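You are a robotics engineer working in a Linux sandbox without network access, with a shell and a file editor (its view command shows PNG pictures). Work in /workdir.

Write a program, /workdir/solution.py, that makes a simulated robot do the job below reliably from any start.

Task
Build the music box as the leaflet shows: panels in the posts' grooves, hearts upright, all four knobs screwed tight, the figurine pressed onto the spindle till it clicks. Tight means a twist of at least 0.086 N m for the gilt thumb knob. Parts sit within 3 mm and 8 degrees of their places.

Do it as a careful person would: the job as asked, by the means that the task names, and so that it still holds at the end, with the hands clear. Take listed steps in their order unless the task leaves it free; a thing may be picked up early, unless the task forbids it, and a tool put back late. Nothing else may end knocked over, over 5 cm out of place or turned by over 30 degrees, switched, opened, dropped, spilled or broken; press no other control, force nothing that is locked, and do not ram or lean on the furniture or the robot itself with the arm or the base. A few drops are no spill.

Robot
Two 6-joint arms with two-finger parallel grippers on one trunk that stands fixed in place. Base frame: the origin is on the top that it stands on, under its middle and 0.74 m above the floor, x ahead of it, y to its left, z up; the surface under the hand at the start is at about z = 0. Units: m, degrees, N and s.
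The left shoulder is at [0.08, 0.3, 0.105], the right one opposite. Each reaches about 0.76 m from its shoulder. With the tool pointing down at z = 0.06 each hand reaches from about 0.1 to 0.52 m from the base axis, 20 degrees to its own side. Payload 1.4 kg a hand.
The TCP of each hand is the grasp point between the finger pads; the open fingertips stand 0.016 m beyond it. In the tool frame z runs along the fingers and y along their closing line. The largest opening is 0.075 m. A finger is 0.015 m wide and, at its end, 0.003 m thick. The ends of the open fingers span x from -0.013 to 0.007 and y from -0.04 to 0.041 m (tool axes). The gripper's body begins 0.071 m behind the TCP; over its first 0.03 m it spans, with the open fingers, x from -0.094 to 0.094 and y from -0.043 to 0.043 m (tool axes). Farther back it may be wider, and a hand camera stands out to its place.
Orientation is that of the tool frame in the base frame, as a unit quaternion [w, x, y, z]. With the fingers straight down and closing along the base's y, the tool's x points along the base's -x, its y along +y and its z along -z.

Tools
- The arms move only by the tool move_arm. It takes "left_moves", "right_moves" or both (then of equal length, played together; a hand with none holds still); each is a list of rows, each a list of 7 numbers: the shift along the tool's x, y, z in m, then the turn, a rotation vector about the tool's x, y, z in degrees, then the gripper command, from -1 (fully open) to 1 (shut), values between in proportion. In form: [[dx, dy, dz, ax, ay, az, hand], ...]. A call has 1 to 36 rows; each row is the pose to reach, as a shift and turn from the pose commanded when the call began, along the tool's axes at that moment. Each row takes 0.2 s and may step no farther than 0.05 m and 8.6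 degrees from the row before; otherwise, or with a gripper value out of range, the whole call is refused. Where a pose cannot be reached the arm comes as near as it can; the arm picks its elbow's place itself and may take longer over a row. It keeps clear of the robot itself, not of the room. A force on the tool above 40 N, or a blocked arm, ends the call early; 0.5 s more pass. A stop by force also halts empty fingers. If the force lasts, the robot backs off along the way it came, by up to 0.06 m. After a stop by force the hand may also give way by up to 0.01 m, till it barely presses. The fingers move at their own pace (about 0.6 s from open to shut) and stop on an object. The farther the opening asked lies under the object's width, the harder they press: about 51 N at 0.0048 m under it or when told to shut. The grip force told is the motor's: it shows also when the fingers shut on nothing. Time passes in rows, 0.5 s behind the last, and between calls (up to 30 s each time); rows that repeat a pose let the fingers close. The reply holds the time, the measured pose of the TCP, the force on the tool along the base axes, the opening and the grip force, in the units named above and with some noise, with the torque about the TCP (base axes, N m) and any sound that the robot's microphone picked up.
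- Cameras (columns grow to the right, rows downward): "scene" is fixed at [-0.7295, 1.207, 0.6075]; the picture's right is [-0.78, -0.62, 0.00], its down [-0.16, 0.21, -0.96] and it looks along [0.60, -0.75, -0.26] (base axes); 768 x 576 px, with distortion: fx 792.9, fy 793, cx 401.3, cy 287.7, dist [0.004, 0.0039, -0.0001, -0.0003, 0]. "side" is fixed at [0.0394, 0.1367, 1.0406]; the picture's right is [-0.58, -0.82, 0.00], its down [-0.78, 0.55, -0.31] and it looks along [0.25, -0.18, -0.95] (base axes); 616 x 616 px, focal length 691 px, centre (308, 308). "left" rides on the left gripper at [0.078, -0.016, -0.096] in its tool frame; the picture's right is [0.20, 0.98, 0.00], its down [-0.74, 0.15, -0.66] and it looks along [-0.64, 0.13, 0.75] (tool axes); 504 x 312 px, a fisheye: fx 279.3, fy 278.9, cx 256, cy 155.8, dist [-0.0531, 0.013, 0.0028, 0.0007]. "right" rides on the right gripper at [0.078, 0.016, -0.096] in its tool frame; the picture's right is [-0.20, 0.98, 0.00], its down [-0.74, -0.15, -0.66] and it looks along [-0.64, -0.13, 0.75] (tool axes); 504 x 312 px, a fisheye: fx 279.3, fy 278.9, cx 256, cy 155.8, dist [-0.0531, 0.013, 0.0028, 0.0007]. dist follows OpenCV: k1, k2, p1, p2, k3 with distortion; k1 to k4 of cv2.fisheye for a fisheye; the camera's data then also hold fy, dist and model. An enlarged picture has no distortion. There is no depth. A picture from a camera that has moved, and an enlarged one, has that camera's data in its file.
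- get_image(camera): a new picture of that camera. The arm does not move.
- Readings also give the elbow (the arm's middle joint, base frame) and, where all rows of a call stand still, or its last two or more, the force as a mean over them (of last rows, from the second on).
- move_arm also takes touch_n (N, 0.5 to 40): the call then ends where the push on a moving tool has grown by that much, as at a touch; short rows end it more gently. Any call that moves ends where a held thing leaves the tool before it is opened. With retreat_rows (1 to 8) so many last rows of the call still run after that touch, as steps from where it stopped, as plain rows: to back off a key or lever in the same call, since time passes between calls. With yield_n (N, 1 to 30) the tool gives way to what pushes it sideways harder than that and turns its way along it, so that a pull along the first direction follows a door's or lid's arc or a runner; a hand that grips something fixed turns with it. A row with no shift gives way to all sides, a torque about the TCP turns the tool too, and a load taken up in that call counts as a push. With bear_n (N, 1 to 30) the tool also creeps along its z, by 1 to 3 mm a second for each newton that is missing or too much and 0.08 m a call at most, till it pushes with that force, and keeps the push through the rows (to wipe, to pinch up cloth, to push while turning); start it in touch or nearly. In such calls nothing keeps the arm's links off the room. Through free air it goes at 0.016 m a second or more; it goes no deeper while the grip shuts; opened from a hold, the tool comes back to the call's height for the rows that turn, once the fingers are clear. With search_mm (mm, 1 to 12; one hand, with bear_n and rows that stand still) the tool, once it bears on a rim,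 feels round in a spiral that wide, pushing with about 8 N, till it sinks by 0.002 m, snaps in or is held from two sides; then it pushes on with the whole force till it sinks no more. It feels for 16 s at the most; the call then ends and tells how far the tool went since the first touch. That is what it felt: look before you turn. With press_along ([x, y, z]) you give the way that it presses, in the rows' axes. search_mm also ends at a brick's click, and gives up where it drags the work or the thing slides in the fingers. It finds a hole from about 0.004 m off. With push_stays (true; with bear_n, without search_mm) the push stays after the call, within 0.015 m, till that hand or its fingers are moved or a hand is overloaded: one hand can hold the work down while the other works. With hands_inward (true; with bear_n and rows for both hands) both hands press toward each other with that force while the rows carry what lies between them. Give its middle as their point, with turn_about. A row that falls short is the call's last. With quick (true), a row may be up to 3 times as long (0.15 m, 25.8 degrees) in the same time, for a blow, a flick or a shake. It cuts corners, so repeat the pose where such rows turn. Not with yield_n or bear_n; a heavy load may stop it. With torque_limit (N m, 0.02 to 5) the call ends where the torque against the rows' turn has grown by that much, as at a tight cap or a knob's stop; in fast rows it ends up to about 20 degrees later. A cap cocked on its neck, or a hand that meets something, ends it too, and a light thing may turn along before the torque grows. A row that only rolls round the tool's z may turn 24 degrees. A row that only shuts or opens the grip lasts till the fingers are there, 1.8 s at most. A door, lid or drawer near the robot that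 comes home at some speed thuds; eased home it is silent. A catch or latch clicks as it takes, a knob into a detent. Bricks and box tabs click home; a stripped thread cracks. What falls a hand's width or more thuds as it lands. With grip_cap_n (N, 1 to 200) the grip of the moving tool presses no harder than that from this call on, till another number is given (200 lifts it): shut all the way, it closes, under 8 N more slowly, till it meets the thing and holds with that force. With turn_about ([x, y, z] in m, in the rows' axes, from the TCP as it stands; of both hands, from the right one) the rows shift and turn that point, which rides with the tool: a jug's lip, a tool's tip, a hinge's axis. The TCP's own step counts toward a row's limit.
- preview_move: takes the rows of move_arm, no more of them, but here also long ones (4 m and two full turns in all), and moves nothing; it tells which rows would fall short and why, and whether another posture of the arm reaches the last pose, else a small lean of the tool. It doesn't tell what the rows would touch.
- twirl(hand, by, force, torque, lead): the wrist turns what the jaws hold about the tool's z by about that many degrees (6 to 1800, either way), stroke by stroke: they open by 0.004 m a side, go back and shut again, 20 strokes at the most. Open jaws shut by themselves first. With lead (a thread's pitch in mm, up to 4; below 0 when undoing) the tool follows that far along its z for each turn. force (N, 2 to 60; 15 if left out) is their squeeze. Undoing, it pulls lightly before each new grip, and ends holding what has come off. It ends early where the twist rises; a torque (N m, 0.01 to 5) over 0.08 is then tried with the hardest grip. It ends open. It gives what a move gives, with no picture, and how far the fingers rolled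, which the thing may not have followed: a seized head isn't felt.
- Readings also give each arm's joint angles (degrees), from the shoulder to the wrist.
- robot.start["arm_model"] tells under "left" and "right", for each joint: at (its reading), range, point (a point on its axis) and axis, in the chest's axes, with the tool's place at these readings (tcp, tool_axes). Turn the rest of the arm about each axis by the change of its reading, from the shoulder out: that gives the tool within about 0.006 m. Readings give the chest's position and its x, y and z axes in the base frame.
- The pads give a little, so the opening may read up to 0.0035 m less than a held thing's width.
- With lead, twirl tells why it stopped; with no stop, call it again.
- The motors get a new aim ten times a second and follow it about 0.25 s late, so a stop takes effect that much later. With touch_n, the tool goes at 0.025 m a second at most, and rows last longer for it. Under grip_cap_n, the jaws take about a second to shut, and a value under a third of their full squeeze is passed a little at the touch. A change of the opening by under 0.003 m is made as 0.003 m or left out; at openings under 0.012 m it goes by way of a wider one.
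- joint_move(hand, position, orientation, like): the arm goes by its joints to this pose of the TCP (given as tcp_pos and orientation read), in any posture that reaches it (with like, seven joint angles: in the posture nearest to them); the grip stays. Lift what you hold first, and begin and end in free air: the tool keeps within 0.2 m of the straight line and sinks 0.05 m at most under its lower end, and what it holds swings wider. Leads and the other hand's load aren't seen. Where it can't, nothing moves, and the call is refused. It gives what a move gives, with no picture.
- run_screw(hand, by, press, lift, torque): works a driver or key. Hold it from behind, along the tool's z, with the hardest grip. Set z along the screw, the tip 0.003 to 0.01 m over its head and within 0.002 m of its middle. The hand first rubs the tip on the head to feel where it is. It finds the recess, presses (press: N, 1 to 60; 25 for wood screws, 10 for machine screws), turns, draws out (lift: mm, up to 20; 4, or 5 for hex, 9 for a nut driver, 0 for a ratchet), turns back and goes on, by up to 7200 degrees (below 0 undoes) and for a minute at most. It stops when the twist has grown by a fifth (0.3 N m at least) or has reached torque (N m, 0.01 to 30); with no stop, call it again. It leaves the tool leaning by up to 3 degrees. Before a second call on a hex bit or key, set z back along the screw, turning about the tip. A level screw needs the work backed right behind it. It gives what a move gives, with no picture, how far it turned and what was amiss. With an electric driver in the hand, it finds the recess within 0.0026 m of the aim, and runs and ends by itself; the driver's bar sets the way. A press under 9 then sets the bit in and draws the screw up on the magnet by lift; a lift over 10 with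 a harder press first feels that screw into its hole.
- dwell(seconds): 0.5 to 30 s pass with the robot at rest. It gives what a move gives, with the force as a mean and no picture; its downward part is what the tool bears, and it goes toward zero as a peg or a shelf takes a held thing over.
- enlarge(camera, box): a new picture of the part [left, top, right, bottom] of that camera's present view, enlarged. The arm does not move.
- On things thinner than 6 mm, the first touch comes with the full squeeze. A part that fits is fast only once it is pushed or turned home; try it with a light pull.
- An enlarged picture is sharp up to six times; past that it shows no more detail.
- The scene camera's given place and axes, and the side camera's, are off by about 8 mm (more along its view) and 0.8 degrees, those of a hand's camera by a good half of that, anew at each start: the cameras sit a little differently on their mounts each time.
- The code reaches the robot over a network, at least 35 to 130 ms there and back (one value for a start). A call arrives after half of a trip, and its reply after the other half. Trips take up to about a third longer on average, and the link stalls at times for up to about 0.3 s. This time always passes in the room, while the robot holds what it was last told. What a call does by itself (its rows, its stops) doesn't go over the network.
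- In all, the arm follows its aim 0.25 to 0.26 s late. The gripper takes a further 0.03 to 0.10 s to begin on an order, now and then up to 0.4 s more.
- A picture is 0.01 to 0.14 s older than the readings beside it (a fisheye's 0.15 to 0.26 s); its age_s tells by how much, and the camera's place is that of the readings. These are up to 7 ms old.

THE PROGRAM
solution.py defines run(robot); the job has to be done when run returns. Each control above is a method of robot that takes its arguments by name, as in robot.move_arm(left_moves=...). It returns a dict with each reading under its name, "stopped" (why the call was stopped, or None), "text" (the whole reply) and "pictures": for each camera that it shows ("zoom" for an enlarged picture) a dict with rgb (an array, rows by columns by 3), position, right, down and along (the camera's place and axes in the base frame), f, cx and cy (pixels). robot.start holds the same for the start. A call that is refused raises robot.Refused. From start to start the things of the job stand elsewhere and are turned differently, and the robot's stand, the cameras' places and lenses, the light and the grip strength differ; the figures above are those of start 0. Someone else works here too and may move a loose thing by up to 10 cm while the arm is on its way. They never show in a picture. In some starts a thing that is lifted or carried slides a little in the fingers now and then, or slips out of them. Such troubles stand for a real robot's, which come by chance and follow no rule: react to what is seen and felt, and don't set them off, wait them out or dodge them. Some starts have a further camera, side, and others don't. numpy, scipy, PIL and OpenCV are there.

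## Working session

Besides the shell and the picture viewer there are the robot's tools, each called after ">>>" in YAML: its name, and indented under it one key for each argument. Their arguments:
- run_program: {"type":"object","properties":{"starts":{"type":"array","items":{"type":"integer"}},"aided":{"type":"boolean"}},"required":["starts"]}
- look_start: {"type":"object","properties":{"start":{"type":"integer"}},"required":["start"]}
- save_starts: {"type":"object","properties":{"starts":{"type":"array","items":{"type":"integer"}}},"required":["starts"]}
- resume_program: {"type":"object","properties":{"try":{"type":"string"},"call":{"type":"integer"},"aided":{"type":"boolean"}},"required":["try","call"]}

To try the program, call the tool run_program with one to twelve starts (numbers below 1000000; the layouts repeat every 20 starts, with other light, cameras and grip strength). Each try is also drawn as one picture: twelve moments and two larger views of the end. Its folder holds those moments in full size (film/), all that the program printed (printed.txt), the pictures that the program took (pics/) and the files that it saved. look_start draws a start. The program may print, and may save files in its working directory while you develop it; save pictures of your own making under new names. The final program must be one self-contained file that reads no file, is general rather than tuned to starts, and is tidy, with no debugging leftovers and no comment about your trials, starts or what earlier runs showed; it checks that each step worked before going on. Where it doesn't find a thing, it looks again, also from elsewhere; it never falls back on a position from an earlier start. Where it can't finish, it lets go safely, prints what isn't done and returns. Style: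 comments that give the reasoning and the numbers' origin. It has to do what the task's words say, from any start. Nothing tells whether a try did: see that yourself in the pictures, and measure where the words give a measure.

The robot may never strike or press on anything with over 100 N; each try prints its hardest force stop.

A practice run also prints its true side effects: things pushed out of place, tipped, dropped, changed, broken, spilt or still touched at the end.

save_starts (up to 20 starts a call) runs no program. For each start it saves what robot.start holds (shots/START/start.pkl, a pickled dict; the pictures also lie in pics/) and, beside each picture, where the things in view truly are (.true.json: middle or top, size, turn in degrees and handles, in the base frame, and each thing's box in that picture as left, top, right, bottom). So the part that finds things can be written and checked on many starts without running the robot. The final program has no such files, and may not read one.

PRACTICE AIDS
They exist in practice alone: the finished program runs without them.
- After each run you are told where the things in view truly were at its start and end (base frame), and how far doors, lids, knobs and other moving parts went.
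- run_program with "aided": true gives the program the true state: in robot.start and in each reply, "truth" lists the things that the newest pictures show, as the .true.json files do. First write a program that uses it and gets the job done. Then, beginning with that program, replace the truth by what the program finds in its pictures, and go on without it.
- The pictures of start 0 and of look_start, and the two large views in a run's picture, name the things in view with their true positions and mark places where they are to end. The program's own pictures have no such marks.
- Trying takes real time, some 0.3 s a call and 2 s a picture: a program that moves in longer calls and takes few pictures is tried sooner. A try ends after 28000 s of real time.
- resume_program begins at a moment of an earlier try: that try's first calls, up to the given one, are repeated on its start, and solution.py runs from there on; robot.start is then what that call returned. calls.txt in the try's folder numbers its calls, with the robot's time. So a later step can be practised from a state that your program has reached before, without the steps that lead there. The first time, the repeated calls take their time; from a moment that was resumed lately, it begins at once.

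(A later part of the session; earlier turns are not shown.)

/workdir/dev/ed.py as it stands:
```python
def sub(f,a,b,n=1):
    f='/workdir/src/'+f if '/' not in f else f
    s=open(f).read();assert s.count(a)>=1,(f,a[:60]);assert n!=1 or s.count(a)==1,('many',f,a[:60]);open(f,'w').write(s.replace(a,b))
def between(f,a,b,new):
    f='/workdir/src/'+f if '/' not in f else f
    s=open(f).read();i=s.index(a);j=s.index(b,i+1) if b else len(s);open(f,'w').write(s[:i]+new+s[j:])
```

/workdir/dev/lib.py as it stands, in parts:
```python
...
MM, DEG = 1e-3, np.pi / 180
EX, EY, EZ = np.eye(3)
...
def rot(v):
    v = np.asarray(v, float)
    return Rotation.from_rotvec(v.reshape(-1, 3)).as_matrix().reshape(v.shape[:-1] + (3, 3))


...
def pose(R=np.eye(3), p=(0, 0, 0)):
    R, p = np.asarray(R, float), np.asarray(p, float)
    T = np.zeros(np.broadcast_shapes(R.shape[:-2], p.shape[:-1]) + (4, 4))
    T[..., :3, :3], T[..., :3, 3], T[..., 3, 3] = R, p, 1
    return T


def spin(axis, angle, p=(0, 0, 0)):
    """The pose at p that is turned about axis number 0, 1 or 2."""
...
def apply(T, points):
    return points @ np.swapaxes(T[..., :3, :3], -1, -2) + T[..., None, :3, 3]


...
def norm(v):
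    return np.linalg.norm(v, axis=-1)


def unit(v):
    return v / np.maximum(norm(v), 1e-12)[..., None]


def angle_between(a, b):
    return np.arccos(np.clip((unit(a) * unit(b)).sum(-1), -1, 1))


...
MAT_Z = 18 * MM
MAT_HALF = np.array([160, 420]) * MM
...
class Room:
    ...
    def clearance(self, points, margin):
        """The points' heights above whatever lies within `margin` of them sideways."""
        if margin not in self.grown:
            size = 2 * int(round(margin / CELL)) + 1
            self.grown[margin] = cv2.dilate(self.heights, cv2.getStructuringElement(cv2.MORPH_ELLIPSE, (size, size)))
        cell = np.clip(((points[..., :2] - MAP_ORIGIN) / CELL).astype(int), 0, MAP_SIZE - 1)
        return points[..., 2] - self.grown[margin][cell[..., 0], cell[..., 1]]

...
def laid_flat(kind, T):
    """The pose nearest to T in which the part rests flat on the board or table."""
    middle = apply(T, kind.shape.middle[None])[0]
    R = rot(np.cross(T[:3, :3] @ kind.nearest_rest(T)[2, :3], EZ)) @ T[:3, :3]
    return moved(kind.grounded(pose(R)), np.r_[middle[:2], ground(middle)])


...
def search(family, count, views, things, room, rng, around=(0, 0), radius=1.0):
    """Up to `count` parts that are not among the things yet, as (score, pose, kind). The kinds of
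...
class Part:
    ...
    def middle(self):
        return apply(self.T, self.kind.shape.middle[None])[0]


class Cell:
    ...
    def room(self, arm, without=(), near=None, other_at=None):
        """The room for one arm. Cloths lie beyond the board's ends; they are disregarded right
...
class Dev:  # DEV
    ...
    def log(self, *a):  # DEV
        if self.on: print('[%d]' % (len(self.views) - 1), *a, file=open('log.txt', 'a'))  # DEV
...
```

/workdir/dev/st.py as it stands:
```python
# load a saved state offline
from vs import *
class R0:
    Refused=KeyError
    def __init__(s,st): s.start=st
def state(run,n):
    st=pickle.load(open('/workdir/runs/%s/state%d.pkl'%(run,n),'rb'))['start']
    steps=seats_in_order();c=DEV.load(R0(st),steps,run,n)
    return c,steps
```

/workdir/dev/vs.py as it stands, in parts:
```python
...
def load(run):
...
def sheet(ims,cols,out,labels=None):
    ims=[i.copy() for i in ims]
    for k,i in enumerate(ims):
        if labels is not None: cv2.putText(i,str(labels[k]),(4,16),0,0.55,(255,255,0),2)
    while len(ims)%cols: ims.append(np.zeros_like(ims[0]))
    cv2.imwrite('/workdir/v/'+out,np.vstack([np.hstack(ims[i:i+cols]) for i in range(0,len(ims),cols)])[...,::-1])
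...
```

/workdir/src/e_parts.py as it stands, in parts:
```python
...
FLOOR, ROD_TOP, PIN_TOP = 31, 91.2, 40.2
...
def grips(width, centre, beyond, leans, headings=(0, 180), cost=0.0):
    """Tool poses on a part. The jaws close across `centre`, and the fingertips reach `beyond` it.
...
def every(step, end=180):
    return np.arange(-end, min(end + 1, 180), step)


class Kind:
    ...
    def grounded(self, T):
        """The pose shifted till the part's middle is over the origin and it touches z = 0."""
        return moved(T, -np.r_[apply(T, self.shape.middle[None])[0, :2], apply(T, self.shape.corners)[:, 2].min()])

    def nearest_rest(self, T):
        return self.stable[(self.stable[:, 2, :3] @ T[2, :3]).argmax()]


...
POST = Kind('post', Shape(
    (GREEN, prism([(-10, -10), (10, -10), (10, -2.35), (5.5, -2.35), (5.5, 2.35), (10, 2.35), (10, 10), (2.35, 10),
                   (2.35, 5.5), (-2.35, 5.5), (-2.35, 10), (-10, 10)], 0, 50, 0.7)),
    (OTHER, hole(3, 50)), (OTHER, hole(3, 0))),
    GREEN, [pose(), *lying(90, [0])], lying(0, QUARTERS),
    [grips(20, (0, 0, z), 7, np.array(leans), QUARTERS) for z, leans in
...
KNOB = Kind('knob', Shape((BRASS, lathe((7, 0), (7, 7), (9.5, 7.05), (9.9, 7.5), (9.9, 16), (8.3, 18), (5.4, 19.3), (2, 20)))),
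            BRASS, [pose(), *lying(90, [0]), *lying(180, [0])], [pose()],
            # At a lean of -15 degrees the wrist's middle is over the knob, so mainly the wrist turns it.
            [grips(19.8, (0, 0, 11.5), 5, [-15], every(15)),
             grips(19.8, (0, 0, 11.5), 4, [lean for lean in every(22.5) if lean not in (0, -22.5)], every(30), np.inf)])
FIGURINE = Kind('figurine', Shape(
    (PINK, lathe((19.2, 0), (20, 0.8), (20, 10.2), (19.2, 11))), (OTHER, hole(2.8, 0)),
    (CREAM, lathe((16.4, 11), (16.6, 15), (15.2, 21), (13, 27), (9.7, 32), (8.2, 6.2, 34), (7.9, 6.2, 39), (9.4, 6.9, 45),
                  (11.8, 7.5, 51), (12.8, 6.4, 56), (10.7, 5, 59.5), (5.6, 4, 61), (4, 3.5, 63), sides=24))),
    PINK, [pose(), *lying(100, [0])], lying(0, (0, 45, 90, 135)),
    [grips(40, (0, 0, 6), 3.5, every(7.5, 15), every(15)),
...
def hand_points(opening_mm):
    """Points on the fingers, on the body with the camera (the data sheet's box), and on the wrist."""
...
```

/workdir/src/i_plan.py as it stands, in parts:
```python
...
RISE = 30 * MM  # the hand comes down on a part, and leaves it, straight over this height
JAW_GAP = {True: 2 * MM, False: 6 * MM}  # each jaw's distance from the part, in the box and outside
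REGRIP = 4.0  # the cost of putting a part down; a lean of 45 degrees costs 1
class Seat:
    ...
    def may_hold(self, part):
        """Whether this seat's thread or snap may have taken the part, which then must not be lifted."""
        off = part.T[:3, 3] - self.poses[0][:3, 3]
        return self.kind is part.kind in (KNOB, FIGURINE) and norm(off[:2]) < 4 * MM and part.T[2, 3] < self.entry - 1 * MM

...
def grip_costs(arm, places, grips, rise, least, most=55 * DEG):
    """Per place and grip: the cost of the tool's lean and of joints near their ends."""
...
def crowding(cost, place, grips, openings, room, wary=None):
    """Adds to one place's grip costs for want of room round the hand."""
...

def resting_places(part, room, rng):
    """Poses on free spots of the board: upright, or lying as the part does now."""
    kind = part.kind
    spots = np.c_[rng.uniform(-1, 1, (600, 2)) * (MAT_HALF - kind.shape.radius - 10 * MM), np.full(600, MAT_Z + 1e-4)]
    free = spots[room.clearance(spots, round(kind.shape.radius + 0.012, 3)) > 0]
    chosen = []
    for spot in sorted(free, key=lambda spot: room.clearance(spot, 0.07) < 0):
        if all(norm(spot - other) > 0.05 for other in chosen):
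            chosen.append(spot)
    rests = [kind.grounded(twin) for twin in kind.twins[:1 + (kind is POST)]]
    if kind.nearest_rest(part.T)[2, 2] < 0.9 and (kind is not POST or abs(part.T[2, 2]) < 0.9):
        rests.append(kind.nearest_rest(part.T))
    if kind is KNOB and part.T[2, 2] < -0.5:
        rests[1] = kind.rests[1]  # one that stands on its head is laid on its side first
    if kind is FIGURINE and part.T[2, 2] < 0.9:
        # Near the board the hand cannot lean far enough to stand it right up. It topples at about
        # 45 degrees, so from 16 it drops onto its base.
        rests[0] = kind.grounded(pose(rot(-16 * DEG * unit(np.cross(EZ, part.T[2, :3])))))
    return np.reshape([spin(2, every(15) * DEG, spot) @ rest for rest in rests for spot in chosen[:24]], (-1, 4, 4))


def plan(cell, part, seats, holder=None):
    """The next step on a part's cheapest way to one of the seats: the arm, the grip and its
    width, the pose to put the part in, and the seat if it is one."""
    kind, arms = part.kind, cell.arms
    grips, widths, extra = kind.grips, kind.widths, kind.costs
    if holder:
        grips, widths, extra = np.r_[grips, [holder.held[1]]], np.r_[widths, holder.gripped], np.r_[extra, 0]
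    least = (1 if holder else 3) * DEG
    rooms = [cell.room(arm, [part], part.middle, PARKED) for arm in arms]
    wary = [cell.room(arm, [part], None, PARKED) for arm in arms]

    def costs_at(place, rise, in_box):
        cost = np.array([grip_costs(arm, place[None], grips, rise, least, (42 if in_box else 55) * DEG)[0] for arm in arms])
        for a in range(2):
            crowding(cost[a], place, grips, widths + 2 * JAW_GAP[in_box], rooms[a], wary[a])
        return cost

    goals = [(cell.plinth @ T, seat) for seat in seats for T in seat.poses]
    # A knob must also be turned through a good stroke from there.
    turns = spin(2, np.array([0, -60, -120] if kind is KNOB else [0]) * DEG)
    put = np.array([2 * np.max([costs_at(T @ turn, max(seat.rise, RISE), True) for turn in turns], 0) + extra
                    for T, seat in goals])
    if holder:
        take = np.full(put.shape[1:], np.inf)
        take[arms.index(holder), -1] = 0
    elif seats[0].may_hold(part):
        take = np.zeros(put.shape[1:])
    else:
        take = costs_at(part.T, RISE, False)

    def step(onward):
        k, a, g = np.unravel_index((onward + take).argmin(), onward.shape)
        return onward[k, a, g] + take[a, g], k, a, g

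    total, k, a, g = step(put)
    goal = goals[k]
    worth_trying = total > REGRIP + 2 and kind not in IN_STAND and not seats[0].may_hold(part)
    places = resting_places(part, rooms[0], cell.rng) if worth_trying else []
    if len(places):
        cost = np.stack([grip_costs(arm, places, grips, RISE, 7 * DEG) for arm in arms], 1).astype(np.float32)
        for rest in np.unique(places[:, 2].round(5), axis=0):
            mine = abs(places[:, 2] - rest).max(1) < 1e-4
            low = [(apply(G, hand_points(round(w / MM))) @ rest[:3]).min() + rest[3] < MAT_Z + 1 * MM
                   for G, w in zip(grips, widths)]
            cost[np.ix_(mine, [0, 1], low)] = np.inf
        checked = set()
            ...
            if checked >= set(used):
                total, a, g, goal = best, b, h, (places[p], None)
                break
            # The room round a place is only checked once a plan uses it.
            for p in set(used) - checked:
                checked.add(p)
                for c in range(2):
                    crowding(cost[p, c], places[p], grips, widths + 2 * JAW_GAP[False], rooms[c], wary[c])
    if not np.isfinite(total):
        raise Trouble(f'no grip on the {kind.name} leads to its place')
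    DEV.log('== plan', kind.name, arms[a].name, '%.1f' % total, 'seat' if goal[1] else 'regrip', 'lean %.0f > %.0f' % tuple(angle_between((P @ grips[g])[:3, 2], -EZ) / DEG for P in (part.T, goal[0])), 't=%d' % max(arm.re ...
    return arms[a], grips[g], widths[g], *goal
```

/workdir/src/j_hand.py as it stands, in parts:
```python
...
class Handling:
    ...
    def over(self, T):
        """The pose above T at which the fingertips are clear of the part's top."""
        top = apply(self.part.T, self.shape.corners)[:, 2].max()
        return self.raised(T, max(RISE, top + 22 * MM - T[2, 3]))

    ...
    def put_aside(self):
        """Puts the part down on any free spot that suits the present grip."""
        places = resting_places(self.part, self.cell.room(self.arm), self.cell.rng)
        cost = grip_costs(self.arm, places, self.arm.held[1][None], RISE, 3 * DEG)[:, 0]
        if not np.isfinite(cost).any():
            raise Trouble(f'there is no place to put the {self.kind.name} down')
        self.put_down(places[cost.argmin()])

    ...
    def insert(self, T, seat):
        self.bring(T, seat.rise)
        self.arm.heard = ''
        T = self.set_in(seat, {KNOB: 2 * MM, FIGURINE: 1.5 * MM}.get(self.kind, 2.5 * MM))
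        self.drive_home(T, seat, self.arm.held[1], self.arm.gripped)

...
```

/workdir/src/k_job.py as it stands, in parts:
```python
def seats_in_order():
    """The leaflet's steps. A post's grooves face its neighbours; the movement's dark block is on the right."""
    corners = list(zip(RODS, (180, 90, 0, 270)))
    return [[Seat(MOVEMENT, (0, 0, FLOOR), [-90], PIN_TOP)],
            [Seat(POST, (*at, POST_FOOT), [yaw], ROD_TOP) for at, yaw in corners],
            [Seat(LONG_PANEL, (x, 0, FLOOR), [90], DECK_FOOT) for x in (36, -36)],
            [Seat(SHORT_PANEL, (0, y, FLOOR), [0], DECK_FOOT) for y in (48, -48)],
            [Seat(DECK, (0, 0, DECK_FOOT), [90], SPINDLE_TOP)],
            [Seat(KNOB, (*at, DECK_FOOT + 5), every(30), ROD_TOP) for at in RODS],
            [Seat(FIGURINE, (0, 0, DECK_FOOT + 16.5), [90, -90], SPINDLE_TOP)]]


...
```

```bash
cd /workdir; python3 - <<'E'
import sys; sys.path.insert(0,'dev')
from ed import *
between('e_parts.py',"            # At a lean of -15 degrees","FIGURINE = Kind","""            # At a lean of -15 degrees the wrist's middle is over the knob, so mainly the wrist turns it;
            # -25 reaches farther. The other grips stand up a knob that has fallen over.
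            [grips(19.8, (0, 0, 11.5), 5, [-15, -25], [0]),
             grips(19.8, (0, 0, 11.5), 4, [-142, -90, -52, 52, 90, 142], cost=np.inf)])
""")
sub('k_job.py',"every(30), ROD_TOP","every(15), ROD_TOP")
between('i_plan.py',"def resting_places","def plan(",'''def ways_to_rest(part):
    """Pairs of orientations in which a part is let go and in which it then rests. Near the board the
    hand cannot lean far enough to turn a low part by a right angle. But the knob and the figurine
    topple only at 30 degrees or more, so from 15 they drop onto their bases."""
    kind, up = part.kind, part.T[2, :3]
    pairs = [(twin, twin) for twin in kind.twins[:1 + (kind is POST)]]
    if up[2] < 0.9 and kind is KNOB:
        pairs = spin(1, np.array([(15, 0), (90, 90), (105, 90)]) * DEG)
    elif up[2] < 0.9 and kind is FIGURINE:
        pairs = [(pose(rot(-16 * DEG * unit(np.cross(EZ, up)))), pose()), [kind.nearest_rest(part.T)] * 2]
    elif abs(up[2]) < 0.9:
        pairs.append([kind.nearest_rest(part.T)] * 2)
    return np.array([[kind.grounded(T) for T in pair] for pair in pairs])


def resting_places(part, room, rng):
    """Poses on free spots of the board: those in which to let go, and those in which the part rests."""
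    radius = part.kind.shape.radius
    spots = np.c_[rng.uniform(-1, 1, (600, 2)) * (MAT_HALF - radius - 10 * MM), np.full(600, MAT_Z + 1e-4)]
    free = spots[room.clearance(spots, round(radius + 0.012, 3)) > 0]
    chosen = []
    for spot in sorted(free, key=lambda spot: room.clearance(spot, 0.07) < 0):
        if all(norm(spot - other) > 0.05 for other in chosen):
            chosen.append(spot)
    places = [spin(2, every(15) * DEG, spot)[:, None] @ pair for pair in ways_to_rest(part) for spot in chosen[:24]]
    return np.reshape(places, (-1, 2, 4, 4)).swapaxes(0, 1)


def costs_on_board(arms, places, grips, widths):
    """Per place on the board, arm and grip: the cost, where the hand keeps clear of the board."""
    cost = np.stack([grip_costs(arm, places, grips, RISE, 7 * DEG) for arm in arms], 1)
    for rest in np.unique(places[:, 2].round(5), axis=0):
        low = [(apply(G, hand_points(round(w / MM))) @ rest[:3]).min() + rest[3] < MAT_Z + 1 * MM
               for G, w in zip(grips, widths)]
        cost[np.ix_(abs(places[:, 2] - rest).max(1) < 1e-4, [0, 1], low)] = np.inf
    return cost.astype(np.float32)


''')
between('i_plan.py',"    goals = [(cell.plinth","    def step(onward)",'''    goals = [(cell.plinth @ T, seat) for seat in seats for T in seat.poses]
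    put = np.array([2 * costs_at(T, max(seat.rise, RISE), True) + extra for T, seat in goals])
    if kind is KNOB:
        # It must also be turned through a stroke from there: 90 degrees at least, better 180.
        for turn, most in ((45, np.inf), (90, np.inf), (135, 0.3), (180, 0.3)):
            put += np.minimum([0.2 * costs_at(T @ spin(2, -turn * DEG), 0, True) for T, _ in goals], most)
    # A round part may be thought of as turned any way about its axis.
    lies = part.T @ spin(2, every(15) * DEG) if kind.round and not holder else [part.T]
    if holder:
        takes = np.full((1,) + put.shape[1:], np.inf)
        takes[0, arms.index(holder), -1] = 0
    elif seats[0].may_hold(part):
        takes = np.zeros((1,) + put.shape[1:])
    else:
        takes = np.array([costs_at(T, RISE, False) for T in lies])
    take = takes.min(0)

''')
between('i_plan.py',"    places = resting_places(part, rooms[0]","    if not np.isfinite(total)",'''    places, rests = resting_places(part, rooms[0], cell.rng) if worth_trying else ([], [])
    if len(places):
        cost = costs_on_board(arms, places, grips, widths)
        again = costs_on_board(arms, rests, grips, widths) if abs(places - rests).max() > 0 else cost.copy()
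        again[..., len(kind.grips):] = np.inf
        checked = set()
        for _ in range(80):
            # Backwards from the seats: the least cost onward from each place, by up to three regrips.
            in_hand, chain = [put.min(0)], []
            for _ in range(3):
                lying_there = (again + in_hand[-1]).min((1, 2)) + REGRIP
                in_hand.append(np.minimum(in_hand[0], (cost + lying_there[:, None, None]).min(0)))
                chain.append(lying_there)
            best, p, b, h = step(cost + lying_there[:, None, None])
            used, at = [p], p
            for level in (2, 1):
                c, i = np.unravel_index((again[at] + in_hand[level]).argmin(), take.shape)
                if in_hand[level][c, i] < in_hand[0][c, i]:
                    at = (cost[:, c, i] + chain[level - 1]).argmin()
                    used.append(at)
            if best >= total:
                break
            if checked >= set(used):
                total, a, g, goal = best, b, h, (places[p], None)
                break
            # The room round a place is only checked once a plan uses it.
            for p, c in itertools.product(set(used) - checked, range(2)):
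                checked.add(p)
                for costs, T in ((cost, places[p]), (again, rests[p])):
                    crowding(costs[p, c], T, grips, widths + 2 * JAW_GAP[False], rooms[c], wary[c])
''')
sub('i_plan.py',"""leads to its place')
""","""leads to its place')
    part.T = lies[takes[:, a, g].argmin()]
""")
sub('j_hand.py',"places = resting_places(self.part, self.cell.room(self.arm), self.cell.rng)","places = resting_places(self.part, self.cell.room(self.arm), self.cell.rng)[0]")
E
python3 build.py; cat > /tmp/t.py <<'E'
import sys;sys.path.insert(0,'/workdir/dev')
from st import *
import time
for run,n in (('026_start1',675),('024_start2',873)):
  for mode in ('as','side','head'):
    c,steps=state(run,n)
    part=[p for p in c.parts if p.kind is KNOB and not p.seat][0]
    if mode!='as': part.T=spin(2,1.0,np.r_[part.middle[:2],MAT_Z])@KNOB.rests[1+(mode=='head')]
    seats=[s for s in steps[5] if not s.part];line='';t=time.time()
    for k in range(5):
        try: arm,g,w,T,s=plan(c,part,seats)
        except Trouble: line+=' FAIL';break
        lean=lambda P:angle_between((P@g)[:3,2],-EZ)/DEG
        line+=' %s%d>%d'%(arm.name[0].upper(),lean(part.T),lean(T))
        arm.held,arm.gripped=(part,g),w
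        *_,T,s=plan(c,part,seats,arm);arm.held=None;line+='(%d)'%lean(T)
        part.T=laid_flat(KNOB,T)
        if s: break
    print(run,mode,line,'%.1fs'%(time.time()-t))
E
python3 /tmp/t.py
```

```text
026_start1 as  R15>25(25) 0.7s
026_start1 side  R0>0(0) R37>37(37) R14>14(14) 3.7s
026_start1 head  L38>36(36) R38>37(37) R14>14(14) 3.7s
024_start2 as  R1>0(0) R37>37(37) L14>14(14) 3.8s
024_start2 side  R0>0(0) R37>37(37) L14>14(14) 3.9s
024_start2 head  R38>36(36) L38>37(37) L14>14(14) 3.9s
```

>>> run_program:
  starts: [24,25,26,30]

```text
start 24: the program ran to its end; ended at 1401 s after 682 calls; force stops 0; side effects: none; picture: runs/027_start24/film.png
truly, at the start (base frame, m): musical movement middle [0.478, 0.1, 0.054], turned -62.0 degrees; grooved corner post middle [0.35, 0.143, 0.043], turned -70.0 degrees; grooved corner post middle [0.427, -0.061, 0.043], turned 87.0 degrees; grooved corner post middle [0.167, -0.021, 0.02], turned -93.0 degrees; grooved corner post middle [0.265, -0.133, 0.043], turned 21.0 degrees; long striped panel middle [0.42, 0.24, 0.041], turned -90.0 degrees; long striped panel middle [0.36, 0.24, 0.041], turned -90.0 degrees; short striped panel middle [0.3, 0.24, 0.041], turned -90.0 degrees; short striped panel middle [0.24, 0.24, 0.041], turned -90.0 degrees; music box deck middle [0.419, -0.299, 0.027], turned 171.0 degrees; gilt thumb knob middle [0.27, -0.22, 0.028], turned -90.0 degrees; gilt thumb knob middle [0.27, -0.275, 0.028], turned -90.0 degrees; gilt thumb knob middle [0.27, -0.33, 0.028], turned -90.0 degrees; gilt thumb knob middle [0.27, -0.385, 0.028], turned -90.0 degrees; turntable figurine middle [0.475, -0.402, 0.034], turned 33.0 degrees; pink baby t-shirt middle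 [0.268, 0.476, 0.034], its own corners (two of the hem, then the upper outer ends) [[0.22, 0.437, 0.002], [0.251, 0.454, 0.002], [0.348, 0.425, 0.006], [0.231, 0.566, 0.001]], the middle of its top edge [0.348, 0.519, 0.008], 23% lying open
truly, at the end (base frame, m): musical movement middle [0.345, -0.07, 0.067], turned -90.0 degrees; grooved corner post middle [0.31, -0.022, 0.053], turned -92.0 degrees; grooved corner post middle [0.382, -0.023, 0.053], turned 179.0 degrees; grooved corner post middle [0.308, -0.117, 0.053], turned -1.0 degrees; grooved corner post middle [0.38, -0.118, 0.053], turned 89.0 degrees; long striped panel middle [0.309, -0.069, 0.054], turned -91.0 degrees; long striped panel middle [0.381, -0.071, 0.054], turned -91.0 degrees; short striped panel middle [0.344, -0.118, 0.054], turned 179.0 degrees; short striped panel middle [0.346, -0.022, 0.054], turned -1.0 degrees; music box deck middle [0.345, -0.071, 0.086], turned -91.0 degrees; gilt thumb knob middle [0.31, -0.022, 0.093], turned -8.0 degrees; gilt thumb knob middle [0.382, -0.022, 0.093], turned -138.0 degrees; gilt thumb knob middle [0.381, -0.118, 0.093], turned 57.0 degrees; gilt thumb knob middle [0.309, -0.118, 0.093], turned 70.0 degrees; turntable figurine middle [0.345, -0.07, 0.127], turned 92.0 degrees; pink baby t-shirt middle [0.268, 0.476, 0.034], its own corners (two of the hem, then the upper outer ends) [[0.22, 0.437, 0.002], [0.251, 0.454, 0.002], [0.348, 0.425, 0.006], [0.231, 0.566, 0.001]], the middle of its top edge [0.348, 0.519, 0.008], 23% lying open
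The music box is built.

start 25: the program ran to its end; ended at 1726 s after 988 calls; force stops 0; side effects: none; picture: runs/027_start25/film.png
truly, at the start (base frame, m): musical movement middle [0.464, -0.022, 0.054], turned -170.0 degrees; grooved corner post middle [0.446, -0.153, 0.043], turned 152.0 degrees; grooved corner post middle [0.494, -0.124, 0.043], turned 97.0 degrees; grooved corner post middle [0.252, -0.099, 0.043], turned -89.0 degrees; grooved corner post middle [0.136, 0.028, 0.01], turned 84.0 degrees; long striped panel middle [0.42, 0.24, 0.041], turned -90.0 degrees; long striped panel middle [0.36, 0.24, 0.041], turned -90.0 degrees; short striped panel middle [0.3, 0.24, 0.041], turned -90.0 degrees; short striped panel middle [0.24, 0.24, 0.041], turned -90.0 degrees; music box deck middle [0.431, -0.298, 0.027], turned 37.0 degrees; gilt thumb knob middle [0.27, -0.22, 0.028], turned -90.0 degrees; gilt thumb knob middle [0.27, -0.275, 0.028], turned -90.0 degrees; gilt thumb knob middle [0.27, -0.33, 0.028], turned -90.0 degrees; gilt thumb knob middle [0.27, -0.385, 0.028], turned -90.0 degrees; turntable figurine middle [0.346, -0.435, 0.034], turned -21.0 degrees; pink baby t-shirt middle [0.268, 0.476, 0.034], its own corners (two of the hem, then the upper outer ends) [[0.22, 0.437, 0.002], [0.251, 0.454, 0.002], [0.348, 0.425, 0.006], [0.231, 0.566, 0.001]], the middle of its top edge [0.348, 0.519, 0.008], 23% lying open
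truly, at the end (base frame, m): musical movement middle [0.344, -0.071, 0.067], turned -90.0 degrees; grooved corner post middle [0.38, -0.118, 0.053], turned 90.0 degrees; grooved corner post middle [0.494, -0.124, 0.043], turned 97.0 degrees; grooved corner post middle [0.309, -0.023, 0.053], turned -88.0 degrees; grooved corner post middle [0.262, 0.134, 0.028], turned 44.0 degrees; long striped panel middle [0.42, 0.24, 0.041], turned -90.0 degrees; long striped panel middle [0.36, 0.24, 0.041], turned -90.0 degrees; short striped panel middle [0.3, 0.24, 0.041], turned -90.0 degrees; short striped panel middle [0.24, 0.24, 0.041], turned -90.0 degrees; music box deck middle [0.432, -0.298, 0.027], turned 37.0 degrees; gilt thumb knob middle [0.27, -0.22, 0.028], turned -90.0 degrees; gilt thumb knob middle [0.27, -0.275, 0.028], turned -90.0 degrees; gilt thumb knob middle [0.27, -0.33, 0.028], turned -90.0 degrees; gilt thumb knob middle [0.27, -0.385, 0.028], turned -90.0 degrees; turntable figurine middle [0.346, -0.435, 0.034], turned -21.0 degrees; pink baby t-shirt middle [0.268, 0.476, 0.034], its own corners (two of the hem, then the upper outer ends) [[0.22, 0.437, 0.002], [0.251, 0.454, 0.002], [0.348, 0.425, 0.006], [0.231, 0.566, 0.001]], the middle of its top edge [0.348, 0.519, 0.008], 23% lying open
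Setback: the post does not go in
Setback: the post does not go in
Setback: the post does not go in
Setback: the post does not go in
Setback: the post does not go in
Setback: the post does not go in
Setback: the post does not go in
Setback: the post does not go in
Setback: the post does not go in
Not built in: post, post, long panel, long panel, short panel, short panel, deck, knob, knob, knob, knob, figurine

start 26: the program ran to its end; ended at 484 s after 256 calls; force stops 0; side effects: none; picture: runs/027_start26/film.png
truly, at the start (base frame, m): musical movement middle [0.379, 0.216, 0.054], turned 71.0 degrees; grooved corner post middle [0.423, 0.033, 0.043], turned 81.0 degrees; grooved corner post middle [0.443, 0.196, 0.043], turned 5.0 degrees; grooved corner post middle [0.134, 0.19, 0.01], turned -82.0 degrees; grooved corner post middle [0.2, -0.021, 0.043], turned -156.0 degrees; long striped panel middle [0.42, 0.34, 0.041], turned -90.0 degrees; long striped panel middle [0.36, 0.34, 0.041], turned -90.0 degrees; short striped panel middle [0.3, 0.34, 0.041], turned -90.0 degrees; short striped panel middle [0.24, 0.34, 0.041], turned -90.0 degrees; music box deck middle [0.449, -0.345, 0.027], turned -28.0 degrees; gilt thumb knob middle [0.27, -0.12, 0.028], turned -90.0 degrees; gilt thumb knob middle [0.27, -0.175, 0.028], turned -90.0 degrees; gilt thumb knob middle [0.27, -0.23, 0.028], turned -90.0 degrees; gilt thumb knob middle [0.27, -0.285, 0.028], turned -90.0 degrees; turntable figurine middle [0.319, -0.344, 0.034], turned 175.0 degrees; rose-print napkin middle [0.29, -0.523, 0.018], its own corners [[0.259, -0.455, 0.001], [0.165, -0.549, 0.003], [0.4, -0.551, 0.001], [0.365, -0.447, 0.002]], 27% lying open
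truly, at the end (base frame, m): musical movement middle [0.345, 0.031, 0.067], turned -90.0 degrees; grooved corner post middle [0.309, -0.017, 0.053], turned 0.0 degrees; grooved corner post middle [0.382, -0.017, 0.053], turned -180.0 degrees; grooved corner post middle [0.134, 0.19, 0.01], turned -82.0 degrees; grooved corner post middle [0.309, 0.079, 0.053], turned -91.0 degrees; long striped panel middle [0.42, 0.34, 0.041], turned -90.0 degrees; long striped panel middle [0.36, 0.34, 0.041], turned -90.0 degrees; short striped panel middle [0.3, 0.34, 0.041], turned -90.0 degrees; short striped panel middle [0.24, 0.34, 0.041], turned -90.0 degrees; music box deck middle [0.449, -0.345, 0.027], turned -28.0 degrees; gilt thumb knob middle [0.27, -0.12, 0.028], turned -90.0 degrees; gilt thumb knob middle [0.27, -0.175, 0.028], turned -90.0 degrees; gilt thumb knob middle [0.27, -0.23, 0.028], turned -90.0 degrees; gilt thumb knob middle [0.27, -0.285, 0.028], turned -90.0 degrees; turntable figurine middle [0.319, -0.344, 0.034], turned 175.0 degrees; music box plinth middle [0.345, 0.031, 0.055], turned -90.0 degrees
Setback: the fingers missed the post
Setback: the right arm finds no way
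Setback: the left arm finds no way
Setback: the post is not seen where it was
Setback: no grip on the post leads to its place
Setback: no grip on the post leads to its place
Setback: no grip on the post leads to its place
Setback: no grip on the post leads to its place
Setback: no grip on the post leads to its place
Not built in: post, long panel, long panel, short panel, short panel, deck, knob, knob, knob, knob, figurine

start 30: the program ran to its end; ended at 1603 s after 964 calls; force stops 2, the hardest at 48 N; side effects: none; picture: runs/027_start30/film.png
truly, at the start (base frame, m): musical movement middle [0.322, 0.15, 0.054], turned 8.0 degrees; grooved corner post middle [0.466, 0.124, 0.043], turned 148.0 degrees; grooved corner post middle [0.407, 0.148, 0.043], turned 65.0 degrees; grooved corner post middle [0.211, -0.096, 0.043], turned -18.0 degrees; grooved corner post middle [0.144, -0.155, 0.01], turned -56.0 degrees; long striped panel middle [0.42, 0.24, 0.041], turned -90.0 degrees; long striped panel middle [0.36, 0.24, 0.041], turned -90.0 degrees; short striped panel middle [0.3, 0.24, 0.041], turned -90.0 degrees; short striped panel middle [0.24, 0.24, 0.041], turned -90.0 degrees; music box deck middle [0.368, -0.319, 0.027], turned -3.0 degrees; gilt thumb knob middle [0.27, -0.22, 0.028], turned -90.0 degrees; gilt thumb knob middle [0.27, -0.275, 0.028], turned -90.0 degrees; gilt thumb knob middle [0.27, -0.33, 0.028], turned -90.0 degrees; gilt thumb knob middle [0.27, -0.385, 0.028], turned -90.0 degrees; turntable figurine middle [0.412, -0.555, 0.013], turned 93.0 degrees; pink baby t-shirt middle [0.268, 0.476, 0.034], its own corners (two of the hem, then the upper outer ends) [[0.22, 0.437, 0.002], [0.251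, 0.454, 0.002], [0.348, 0.425, 0.006], [0.231, 0.566, 0.001]], the middle of its top edge [0.348, 0.519, 0.008], 23% lying open
truly, at the end (base frame, m): musical movement middle [0.343, -0.07, 0.067], turned -90.0 degrees; grooved corner post middle [0.465, 0.125, 0.043], turned 147.0 degrees; grooved corner post middle [0.308, -0.021, 0.053], turned -90.0 degrees; grooved corner post middle [0.21, -0.095, 0.043], turned -18.0 degrees; grooved corner post middle [0.343, -0.436, 0.028], turned -44.0 degrees; long striped panel middle [0.419, 0.241, 0.041], turned -90.0 degrees; long striped panel middle [0.359, 0.241, 0.041], turned -90.0 degrees; short striped panel middle [0.299, 0.241, 0.041], turned -90.0 degrees; short striped panel middle [0.239, 0.241, 0.041], turned -90.0 degrees; music box deck middle [0.367, -0.318, 0.027], turned -3.0 degrees; gilt thumb knob middle [0.269, -0.219, 0.028], turned -90.0 degrees; gilt thumb knob middle [0.269, -0.274, 0.028], turned -90.0 degrees; gilt thumb knob middle [0.269, -0.329, 0.028], turned -90.0 degrees; gilt thumb knob middle [0.269, -0.384, 0.028], turned -90.0 degrees; turntable figurine middle [0.412, -0.555, 0.013], turned 93.0 degrees; pink baby t-shirt middle [0.268, 0.476, 0.034], its own corners (two of the hem, then the upper outer ends) [[0.22, 0.437, 0.002], [0.251, 0.454, 0.002], [0.348, 0.425, 0.006], [0.231, 0.566, 0.001]], the middle of its top edge [0.348, 0.519, 0.008], 23% lying open
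Setback: the post does not go in
Setback: the post does not go in
Setback: the post does not go in
Setback: the post does not go in
Setback: the post does not go in
Setback: the post does not go in
Setback: the post does not go in
Setback: the post does not go in
Setback: the post does not go in
Not built in: post, post, post, long panel, long panel, short panel, short panel, deck, knob, knob, knob, knob, figurine
```

```bash
cd /workdir; grep -n -v -e 'settled after' -e plinth -e '\] found' -e 'sink: 0' runs/027_start25/log.txt | cut -c1-110 | awk '/plan post/{c++} c>=5' | head -36;  echo; grep -v -e 'settled after' -e plinth -e '\] found' -e 'sink: 0' runs/027_start30/log.txt | cut -c1-110 | awk '/plan post/{c++} c>=3' | head -34
```

```text
73:[32] == plan post left 10.6 regrip lean 10 > 10 t=204
74:[33] spot post 0.72 [-1.2  0.8  0.3  1.5  0.4 -0.1]
77:[33] closed 19.4 of 20.0 51.0
78:[34] feel 0.53 [ 0.1 -0.1 -0.   1.  -0.2 -0.3]
79:[34] == plan post left 10.6 regrip lean 11 > 10 t=220
80:[35] feel 0.58 [ 0.2 -0.1  0.2  0.1 -0.3  0.1]
81:[35] state 118
82:[35] == plan post right 6.5 regrip lean 40 > 50 t=235
83:[36] spot post 0.54 [ -1.5  -0.9   0.1 -78.1 -44.5  -0.1]
84:[36] state 121
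85:[36] == plan post right 6.5 regrip lean 40 > 50 t=248
86:[37] spot post 0.53 [ 0.   0.  -0.  -0.  -0.1  0. ]
89:[37] closed 19.2 of 20.0 50.3
90:[38] feel 0.40 [-0.1 -0.3  0.2 -0.4 -0.  -0.3]
91:[38] == plan post right 5.7 regrip lean 40 > 50 t=259
92:[39] feel 0.55 [ 0.4  0.1 -0.1  0.1  0.   0. ]
93:[39] state 136
94:[39] == plan post right 0.5 seat lean 10 > 10 t=275
95:[40] spot post 0.52 [ 0.4 -0.2  0.2 -0.  -0.2 -0.7]
98:[40] closed 19.2 of 20.0 50.9
99:[41] feel 0.55 [-0.2 -0.3 -0.4 -0.2  0.1 -0.1]
100:[41] == plan post right 0.4 seat lean 10 > 10 t=289
101:[42] feel 0.64 [ 0.2  0.  -0.1  0.  -0.1 -0.1]
103:[43] not settled [  1.9   0.9 -40.3  -2.8   4.1   0.1]
104:[43] engage: sank -31.2 off [-13.6  -2.9  -0.9   4.6   0. ] [ 2.  -2.9 29.5]
105:[44] feel 0.20 [ 0.5  0.1 -1.5  1.7 -3.6  0.2]
107:[45] not settled [-11.9  -6.  -51.2  -5.2   8.8  -0. ]
108:[45] engage: sank -25.9 off [-17.3  -9.5  -2.8   4.9   0. ] [-4.5 -1.9 -2.3]
109:[46] feel 0.21 [0.6 0.2 0.8 0.3 0.5 0.5]
111:[47] not settled [ -9.9  -5.  -50.   -4.9   8.8   0. ]
112:[47] engage: sank -27.9 off [-17.4  -9.   -2.8   5.7   0.1] [-4.  -1.8 -1.6]
113:[48] feel 0.22 [ 0.4 -0.  -0.2  0.1 -0.6  0.2]
115:[49] not settled [-11.3  -5.7 -48.9  -4.6   8.9  -0.1]
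116:[49] engage: sank -26.2 off [-17.9  -9.8  -2.5   5.4   0.1] [-3.8 -2.7 -3.1]
117:[50] feel 0.23 [-0.3 -0.   0.2 -0.1  0.4  0.3]
119:[51] not settled [ -9.7  -4.6 -50.3  -4.8   8.8  -0.1]

[25] == plan post left 10.3 regrip lean 10 > 10 t=182
[26] spot post 0.52 [ 0.4 -0.   0.4 -0.4 -0.6  0.1]
[26] closed 19.0 of 20.0 52.3
[27] feel 0.32 [-0.1 -0.5  0.1  0.2  0.2 -0.3]
[27] == plan post left 10.2 regrip lean 10 > 10 t=195
[28] feel 0.48 [-0.4  0.1  0.5  0.1 -0.2  0. ]
[28] state 103
[28] == plan post left 6.2 regrip lean 40 > 50 t=210
[29] spot post 0.81 [ 0.4 -0.2 -0.2 -1.5 -1.8  0.1]
[29] closed 19.2 of 20.0 52.3
[30] feel 0.79 [ 0.4  0.   0.3 -1.8  0.9 -1. ]
[30] == plan post left 5.5 regrip lean 40 > 51 t=227
[31] feel 0.45 [ 0.3  0.1 -0.3 -0.2 -0.4 -0.2]
[31] state 118
[31] == plan post right 0.1 seat lean 10 > 10 t=241
[32] spot post 0.49 [-0.4 -0.3  0.2  0.  -0.1 -1.6]
[32] closed 19.2 of 20.0 51.9
[33] feel 0.58 [ 1.1  0.1  0.   0.3 -0.1  0.4]
[33] == plan post right 0.1 seat lean 10 > 10 t=259
[34] feel 0.62 [-0.   0.   0.1 -0.1  0.1 -0. ]
[35] not settled [  3.4   0.4 -38.9  -3.3   3.8  -0.2]
[35] engage: sank 0.4 off [-23.1  -5.    0.8   3.8   0.5] [3.7 1.4 3.2]
[36] feel 0.19 [ 1.8 -0.1 -2.1  0.9 -5.7  0.4]
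[37] not settled [  3.6   0.6 -10.8  -0.1  -0.1  -0.3]
[37] engage: sank -13.2 off [ 3.7  0.3  0.  -0.5 -0.3] [-2.7 -3.7 20.1]
[38] feel 0.22 [-1.8  0.1 -1.4  0.2  0.6  0.2]
[39] not settled [  3.7  -1.5 -16.3  -0.9   0.1  -0.2]
[39] engage: sank -17.1 off [ 3.3 -1.8 -0.4 -0.8 -0.5] [-2.6 -2.8 23.6]
[40] feel 0.23 [ 0.9  0.  -0.4  0.1 -1.3  0.2]
[41] not settled [  4.1   1.1 -11.6   0.1  -0.4  -0.2]
[41] engage: sank -13.7 off [ 3.9  0.9  0.5 -1.2 -0.2] [-3.  -2.3 19.5]
[42] feel 0.23 [-1.  -0.  -0.6 -0.   1.   0.1]
[43] not settled [  2.3   0.6 -12.3  -0.1  -0.5  -0.3]
[43] engage: sank -14.8 off [ 2.3  0.2  0.2 -1.2 -0.3] [-4.1 -2.5 20.1]
```

```bash
cd /workdir; grep -v -e 'settled after' -e plinth -e '\] found' -e closed runs/027_start25/log.txt | cut -c1-110 | awk '/plan post/{c++} c>=1 && c<5' | tail -22; python3 - <<'E'
import sys;sys.path.insert(0,'dev')
from vs import *
a=load('027_start25');b=load('027_start30')
sheet([cv2.resize(v.rgb,(400,400)) for v in (a[42],a[43],a[44],b[34],b[35],b[36])],3,'m.png')
E
```

```text
[24] sink: 2 left 53.6 [-1.2 -0.4  4.4]
[24] sink: 3 left 53.6 [-0.8  0.1  4.7]
[24] sink: 4 left 53.5 [-0.9 -0.5  6.1]
[27] seen 0.61 [ 0.7  0.1 -0.1 -0.1 -0.   1.4]
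[27] state 77
[27] == plan post right 0.6 seat lean 20 > 20 t=153
[28] spot post 0.64 [ 0.1 -0.2  0.1  0.  -0.1 -0.9]
[29] feel 0.68 [ 0.4 -0.1 -0.2 -0.3  0.   0.3]
[29] == plan post right 0.4 seat lean 20 > 20 t=165
[30] feel 0.64 [ 0.3 -0.2  1.8  0.4 -0.4 -0.3]
[31] engage: sank 4.1 off [ 0.3  0.3  0.5 -0.5  0.4] [-0.3  0.1  1.7]
[31] sink: 0 left 54.0 [4.8 3.9 5.5]
[31] sink: 1 left 50.8 [-3.4 -1.6 -0.9]
[31] sink: 2 left 44.3 [0.1 0.7 2.3]
[31] sink: 0 left 30.9 [0.  0.3 2.7]
[31] sink: 0 left 17.7 [1.3 0.1 2.6]
[31] sink: 0 left 4.1 [0.5 0.9 2.1]
[31] sink: 0 left 2.6 [0.9 0.3 8.7]
[31] sink: 1 left 1.4 [2.1 2.  1.7]
[31] sink: 2 left -0.1 [-2.9 -1.8  4. ]
[32] seen 0.58 [ 0.6  0.9  0.6 -0.  -0.1 -0. ]
[32] state 104
```

View /workdir/v/m.png

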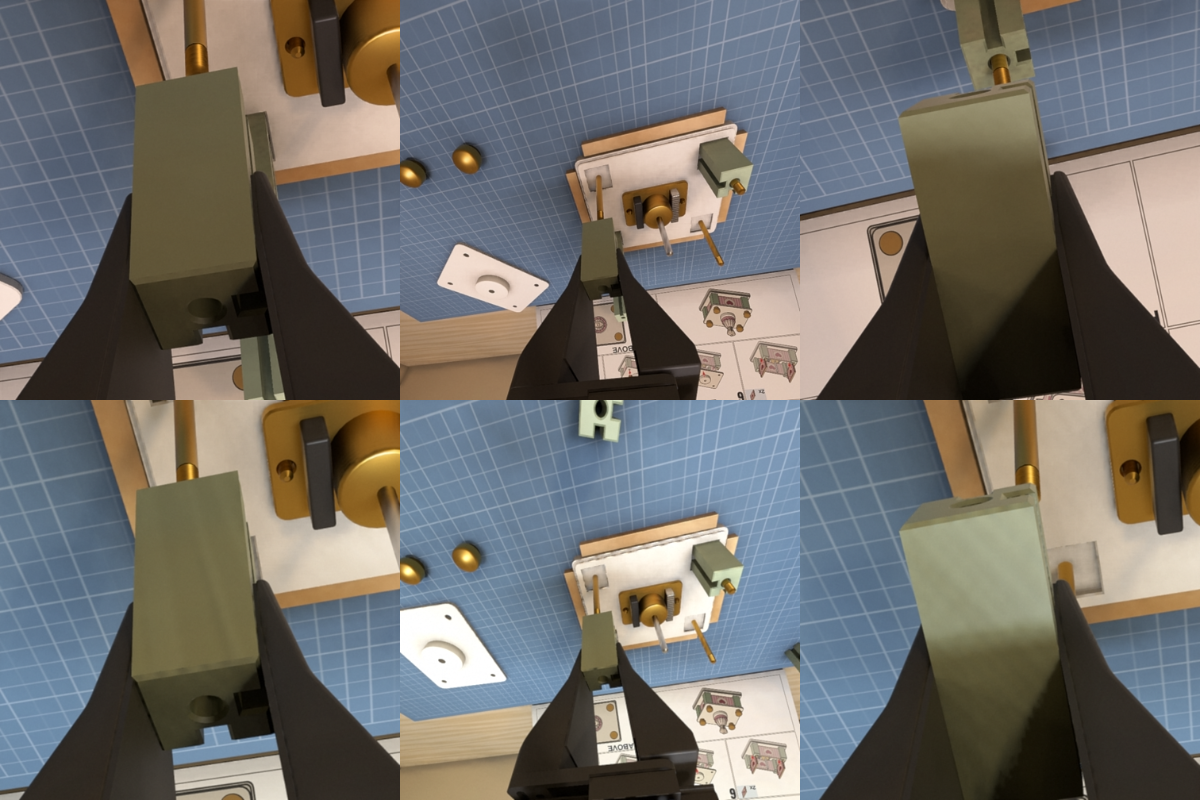

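```bash
cd /workdir; grep -v -e plinth -e 'sink' runs/027_start26/log.txt | cut -c1-110 | awk '/plan post/{c++} c>=5 || /found post/' | head -50; cat > dev/fs.py <<'E'
import re,sys,glob,collections,numpy as np
d=collections.defaultdict(list)
for f in sys.argv[1:]:
    kind=None
    for l in open(f+'/log.txt'):
        m=re.search(r'== plan (.*) (left|right)',l)
        if m: kind=m.group(1)
        m=re.search(r'\] (feel|seen|spot)\D*(\d\.\d\d)',l)
        if m: d[m.group(1),kind].append(float(m.group(2)))
for k in sorted(d): print(k,len(d[k]),np.sort(d[k])[:8],np.median(d[k]))
E
python3 dev/fs.py runs/026* runs/027_start24 runs/027_start26
```

```text
[15] found post 0.58 [78.2  3.2 42.8]
[15] found post 0.66 [-144.7  -50.7   42.6]
[15] found post 0.55 [-210.4  160.     9.7]
[15] found post 0.64 [ 98.2 166.3  42.8]
[34] == plan post left 6.6 regrip lean 40 > 50 t=230
[35] spot post 0.66 [-2.   1.2 -0.1 -0.4 -0.1  0.8]
[35] not settled [-33.5   7.  -22.9   2.1  -1.5  -3.5]
[35] not settled [-49.8  -9.7 -62.8   4.5  -1.8  -6.1]
[35] closed 0.0 of 20.0 43.8
[35] !! trouble Lost('the fingers missed the post')
[37] found post 0.63 [-210.5  160.3   10.1]
[37] state 138
[37] == plan post left 1.3 seat lean 30 > 30 t=263
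[38] spot post 0.69 [-0.  -0.1  0.2 -0.2  0.  -0.1]
[38] not settled [ 4.9 15.4 10.   3.5 -3.9  0.3]
[38] not settled [ 3.7 10.   8.   2.  -3.  -0.4]
[38] closed 19.1 of 20.0 57.2
[39] feel 0.73 [-0.7 -0.1 -0.7 -1.3 -0.9 -2.7]
[39] == plan post left 5.1 regrip lean 32 > 31 t=284
[40] feel 0.68 [ 0.1  0.1 -0.1 -0.1 -0.1 -0.1]
[40] state 159
[40] == plan post right 0.6 seat lean 20 > 20 t=295
[40] !! trouble Trouble('the right arm finds no way')
[40] state 162
[40] == plan post left 6.6 regrip lean 40 > 50 t=300
[40] !! trouble Trouble('the left arm finds no way')
[40] state 165
[40] == plan post right 0.6 seat lean 20 > 20 t=304
[41] spot post 0.02 [ -4.1   1.4  -0.1   0.2  -0.6 -18.3]
[41] !! trouble Lost('the post is not seen where it was')
[43] found post 0.60 [  24.8 -211.9   28.3]
[43] state 174
[43] == plan post left 7.0 regrip lean 39 > 50 t=321
[44] spot post 0.82 [ 0.3 -0.1 -0.3 -0.6 -0.1 -0.3]
[44] settled after 2 [ 2.6  2.1 -2.4  0.6  0.5 -0.4]
[44] not settled [ -0.6   0.5 -10.    0.2   0.9  -0.8]
[44] closed 19.3 of 20.0 57.2
[45] feel 0.69 [ 0.9  0.1  0.9 -0.5 -0.4 -1.1]
[45] == plan post left 5.8 regrip lean 40 > 50 t=346
[46] feel 0.70 [-0.2  0.2  0.3 -0.7  0.4 -0.7]
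[46] state 193
[46] == plan post right 0.6 seat lean 20 > 20 t=362
[47] spot post 0.60 [ -0.2  -0.5   0.1   0.2  -0.5 -93. ]
[47] state 196
[47] == plan post right 0.7 seat lean 20 > 20 t=373
[48] spot post 0.54 [-0.   0.1  0.  -0.1 -0.1  0.4]
[48] settled after 0 [ 1.1 -0.1  0.1 -0.  -0.8  0.3]
[48] settled after 0 [ 0.4  0.7 -1.4  0.3  0.   0.1]
[48] closed 19.2 of 20.0 57.2
[49] feel 0.67 [1.6 0.4 0.4 0.  0.1 1. ]
('feel', 'deck') 6 [0.42 0.46 0.47 0.47 0.49 0.53] 0.47
('feel', 'figurine') 10 [0.23 0.34 0.35 0.36 0.39 0.44 0.44 0.45] 0.41500000000000004
('feel', 'knob') 26 [0.56 0.61 0.61 0.62 0.62 0.63 0.63 0.63] 0.66
('feel', 'long panel') 14 [0.35 0.36 0.39 0.39 0.4  0.41 0.42 0.43] 0.425
('feel', 'movement') 10 [0.43 0.47 0.48 0.54 0.55 0.56 0.57 0.58] 0.555
('feel', 'post') 41 [0.48 0.49 0.49 0.5  0.54 0.56 0.58 0.58] 0.65
('feel', 'short panel') 13 [0.34 0.35 0.38 0.38 0.39 0.39 0.47 0.47] 0.47
('seen', 'deck') 3 [0.44 0.45 0.56] 0.45
('seen', 'figurine') 2 [0.27 0.31] 0.29000000000000004
('seen', 'knob') 22 [0.44 0.45 0.47 0.53 0.53 0.55 0.56 0.56] 0.6
('seen', 'long panel') 9 [0.33 0.38 0.38 0.43 0.46 0.53 0.53 0.55] 0.46
('seen', 'movement') 4 [0.49 0.53 0.58 0.59] 0.5549999999999999
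('seen', 'post') 20 [0.42 0.44 0.49 0.5  0.52 0.55 0.56 0.56] 0.6
('seen', 'short panel') 8 [0.29 0.32 0.37 0.45 0.48 0.51 0.51 0.56] 0.46499999999999997
('spot', 'deck') 3 [0.45 0.47 0.5 ] 0.47
('spot', 'figurine') 5 [0.42 0.43 0.45 0.47 0.51] 0.45
('spot', 'knob') 13 [0.54 0.54 0.54 0.55 0.55 0.56 0.57 0.59] 0.57
('spot', 'long panel') 6 [0.4  0.4  0.41 0.43 0.48 0.51] 0.42
('spot', 'movement') 6 [0.51 0.53 0.53 0.55 0.56 0.57] 0.54
('spot', 'post') 22 [0.02 0.49 0.49 0.5  0.54 0.55 0.55 0.57] 0.6
('spot', 'short panel') 6 [0.38 0.41 0.43 0.44 0.47 0.5 ] 0.435
```

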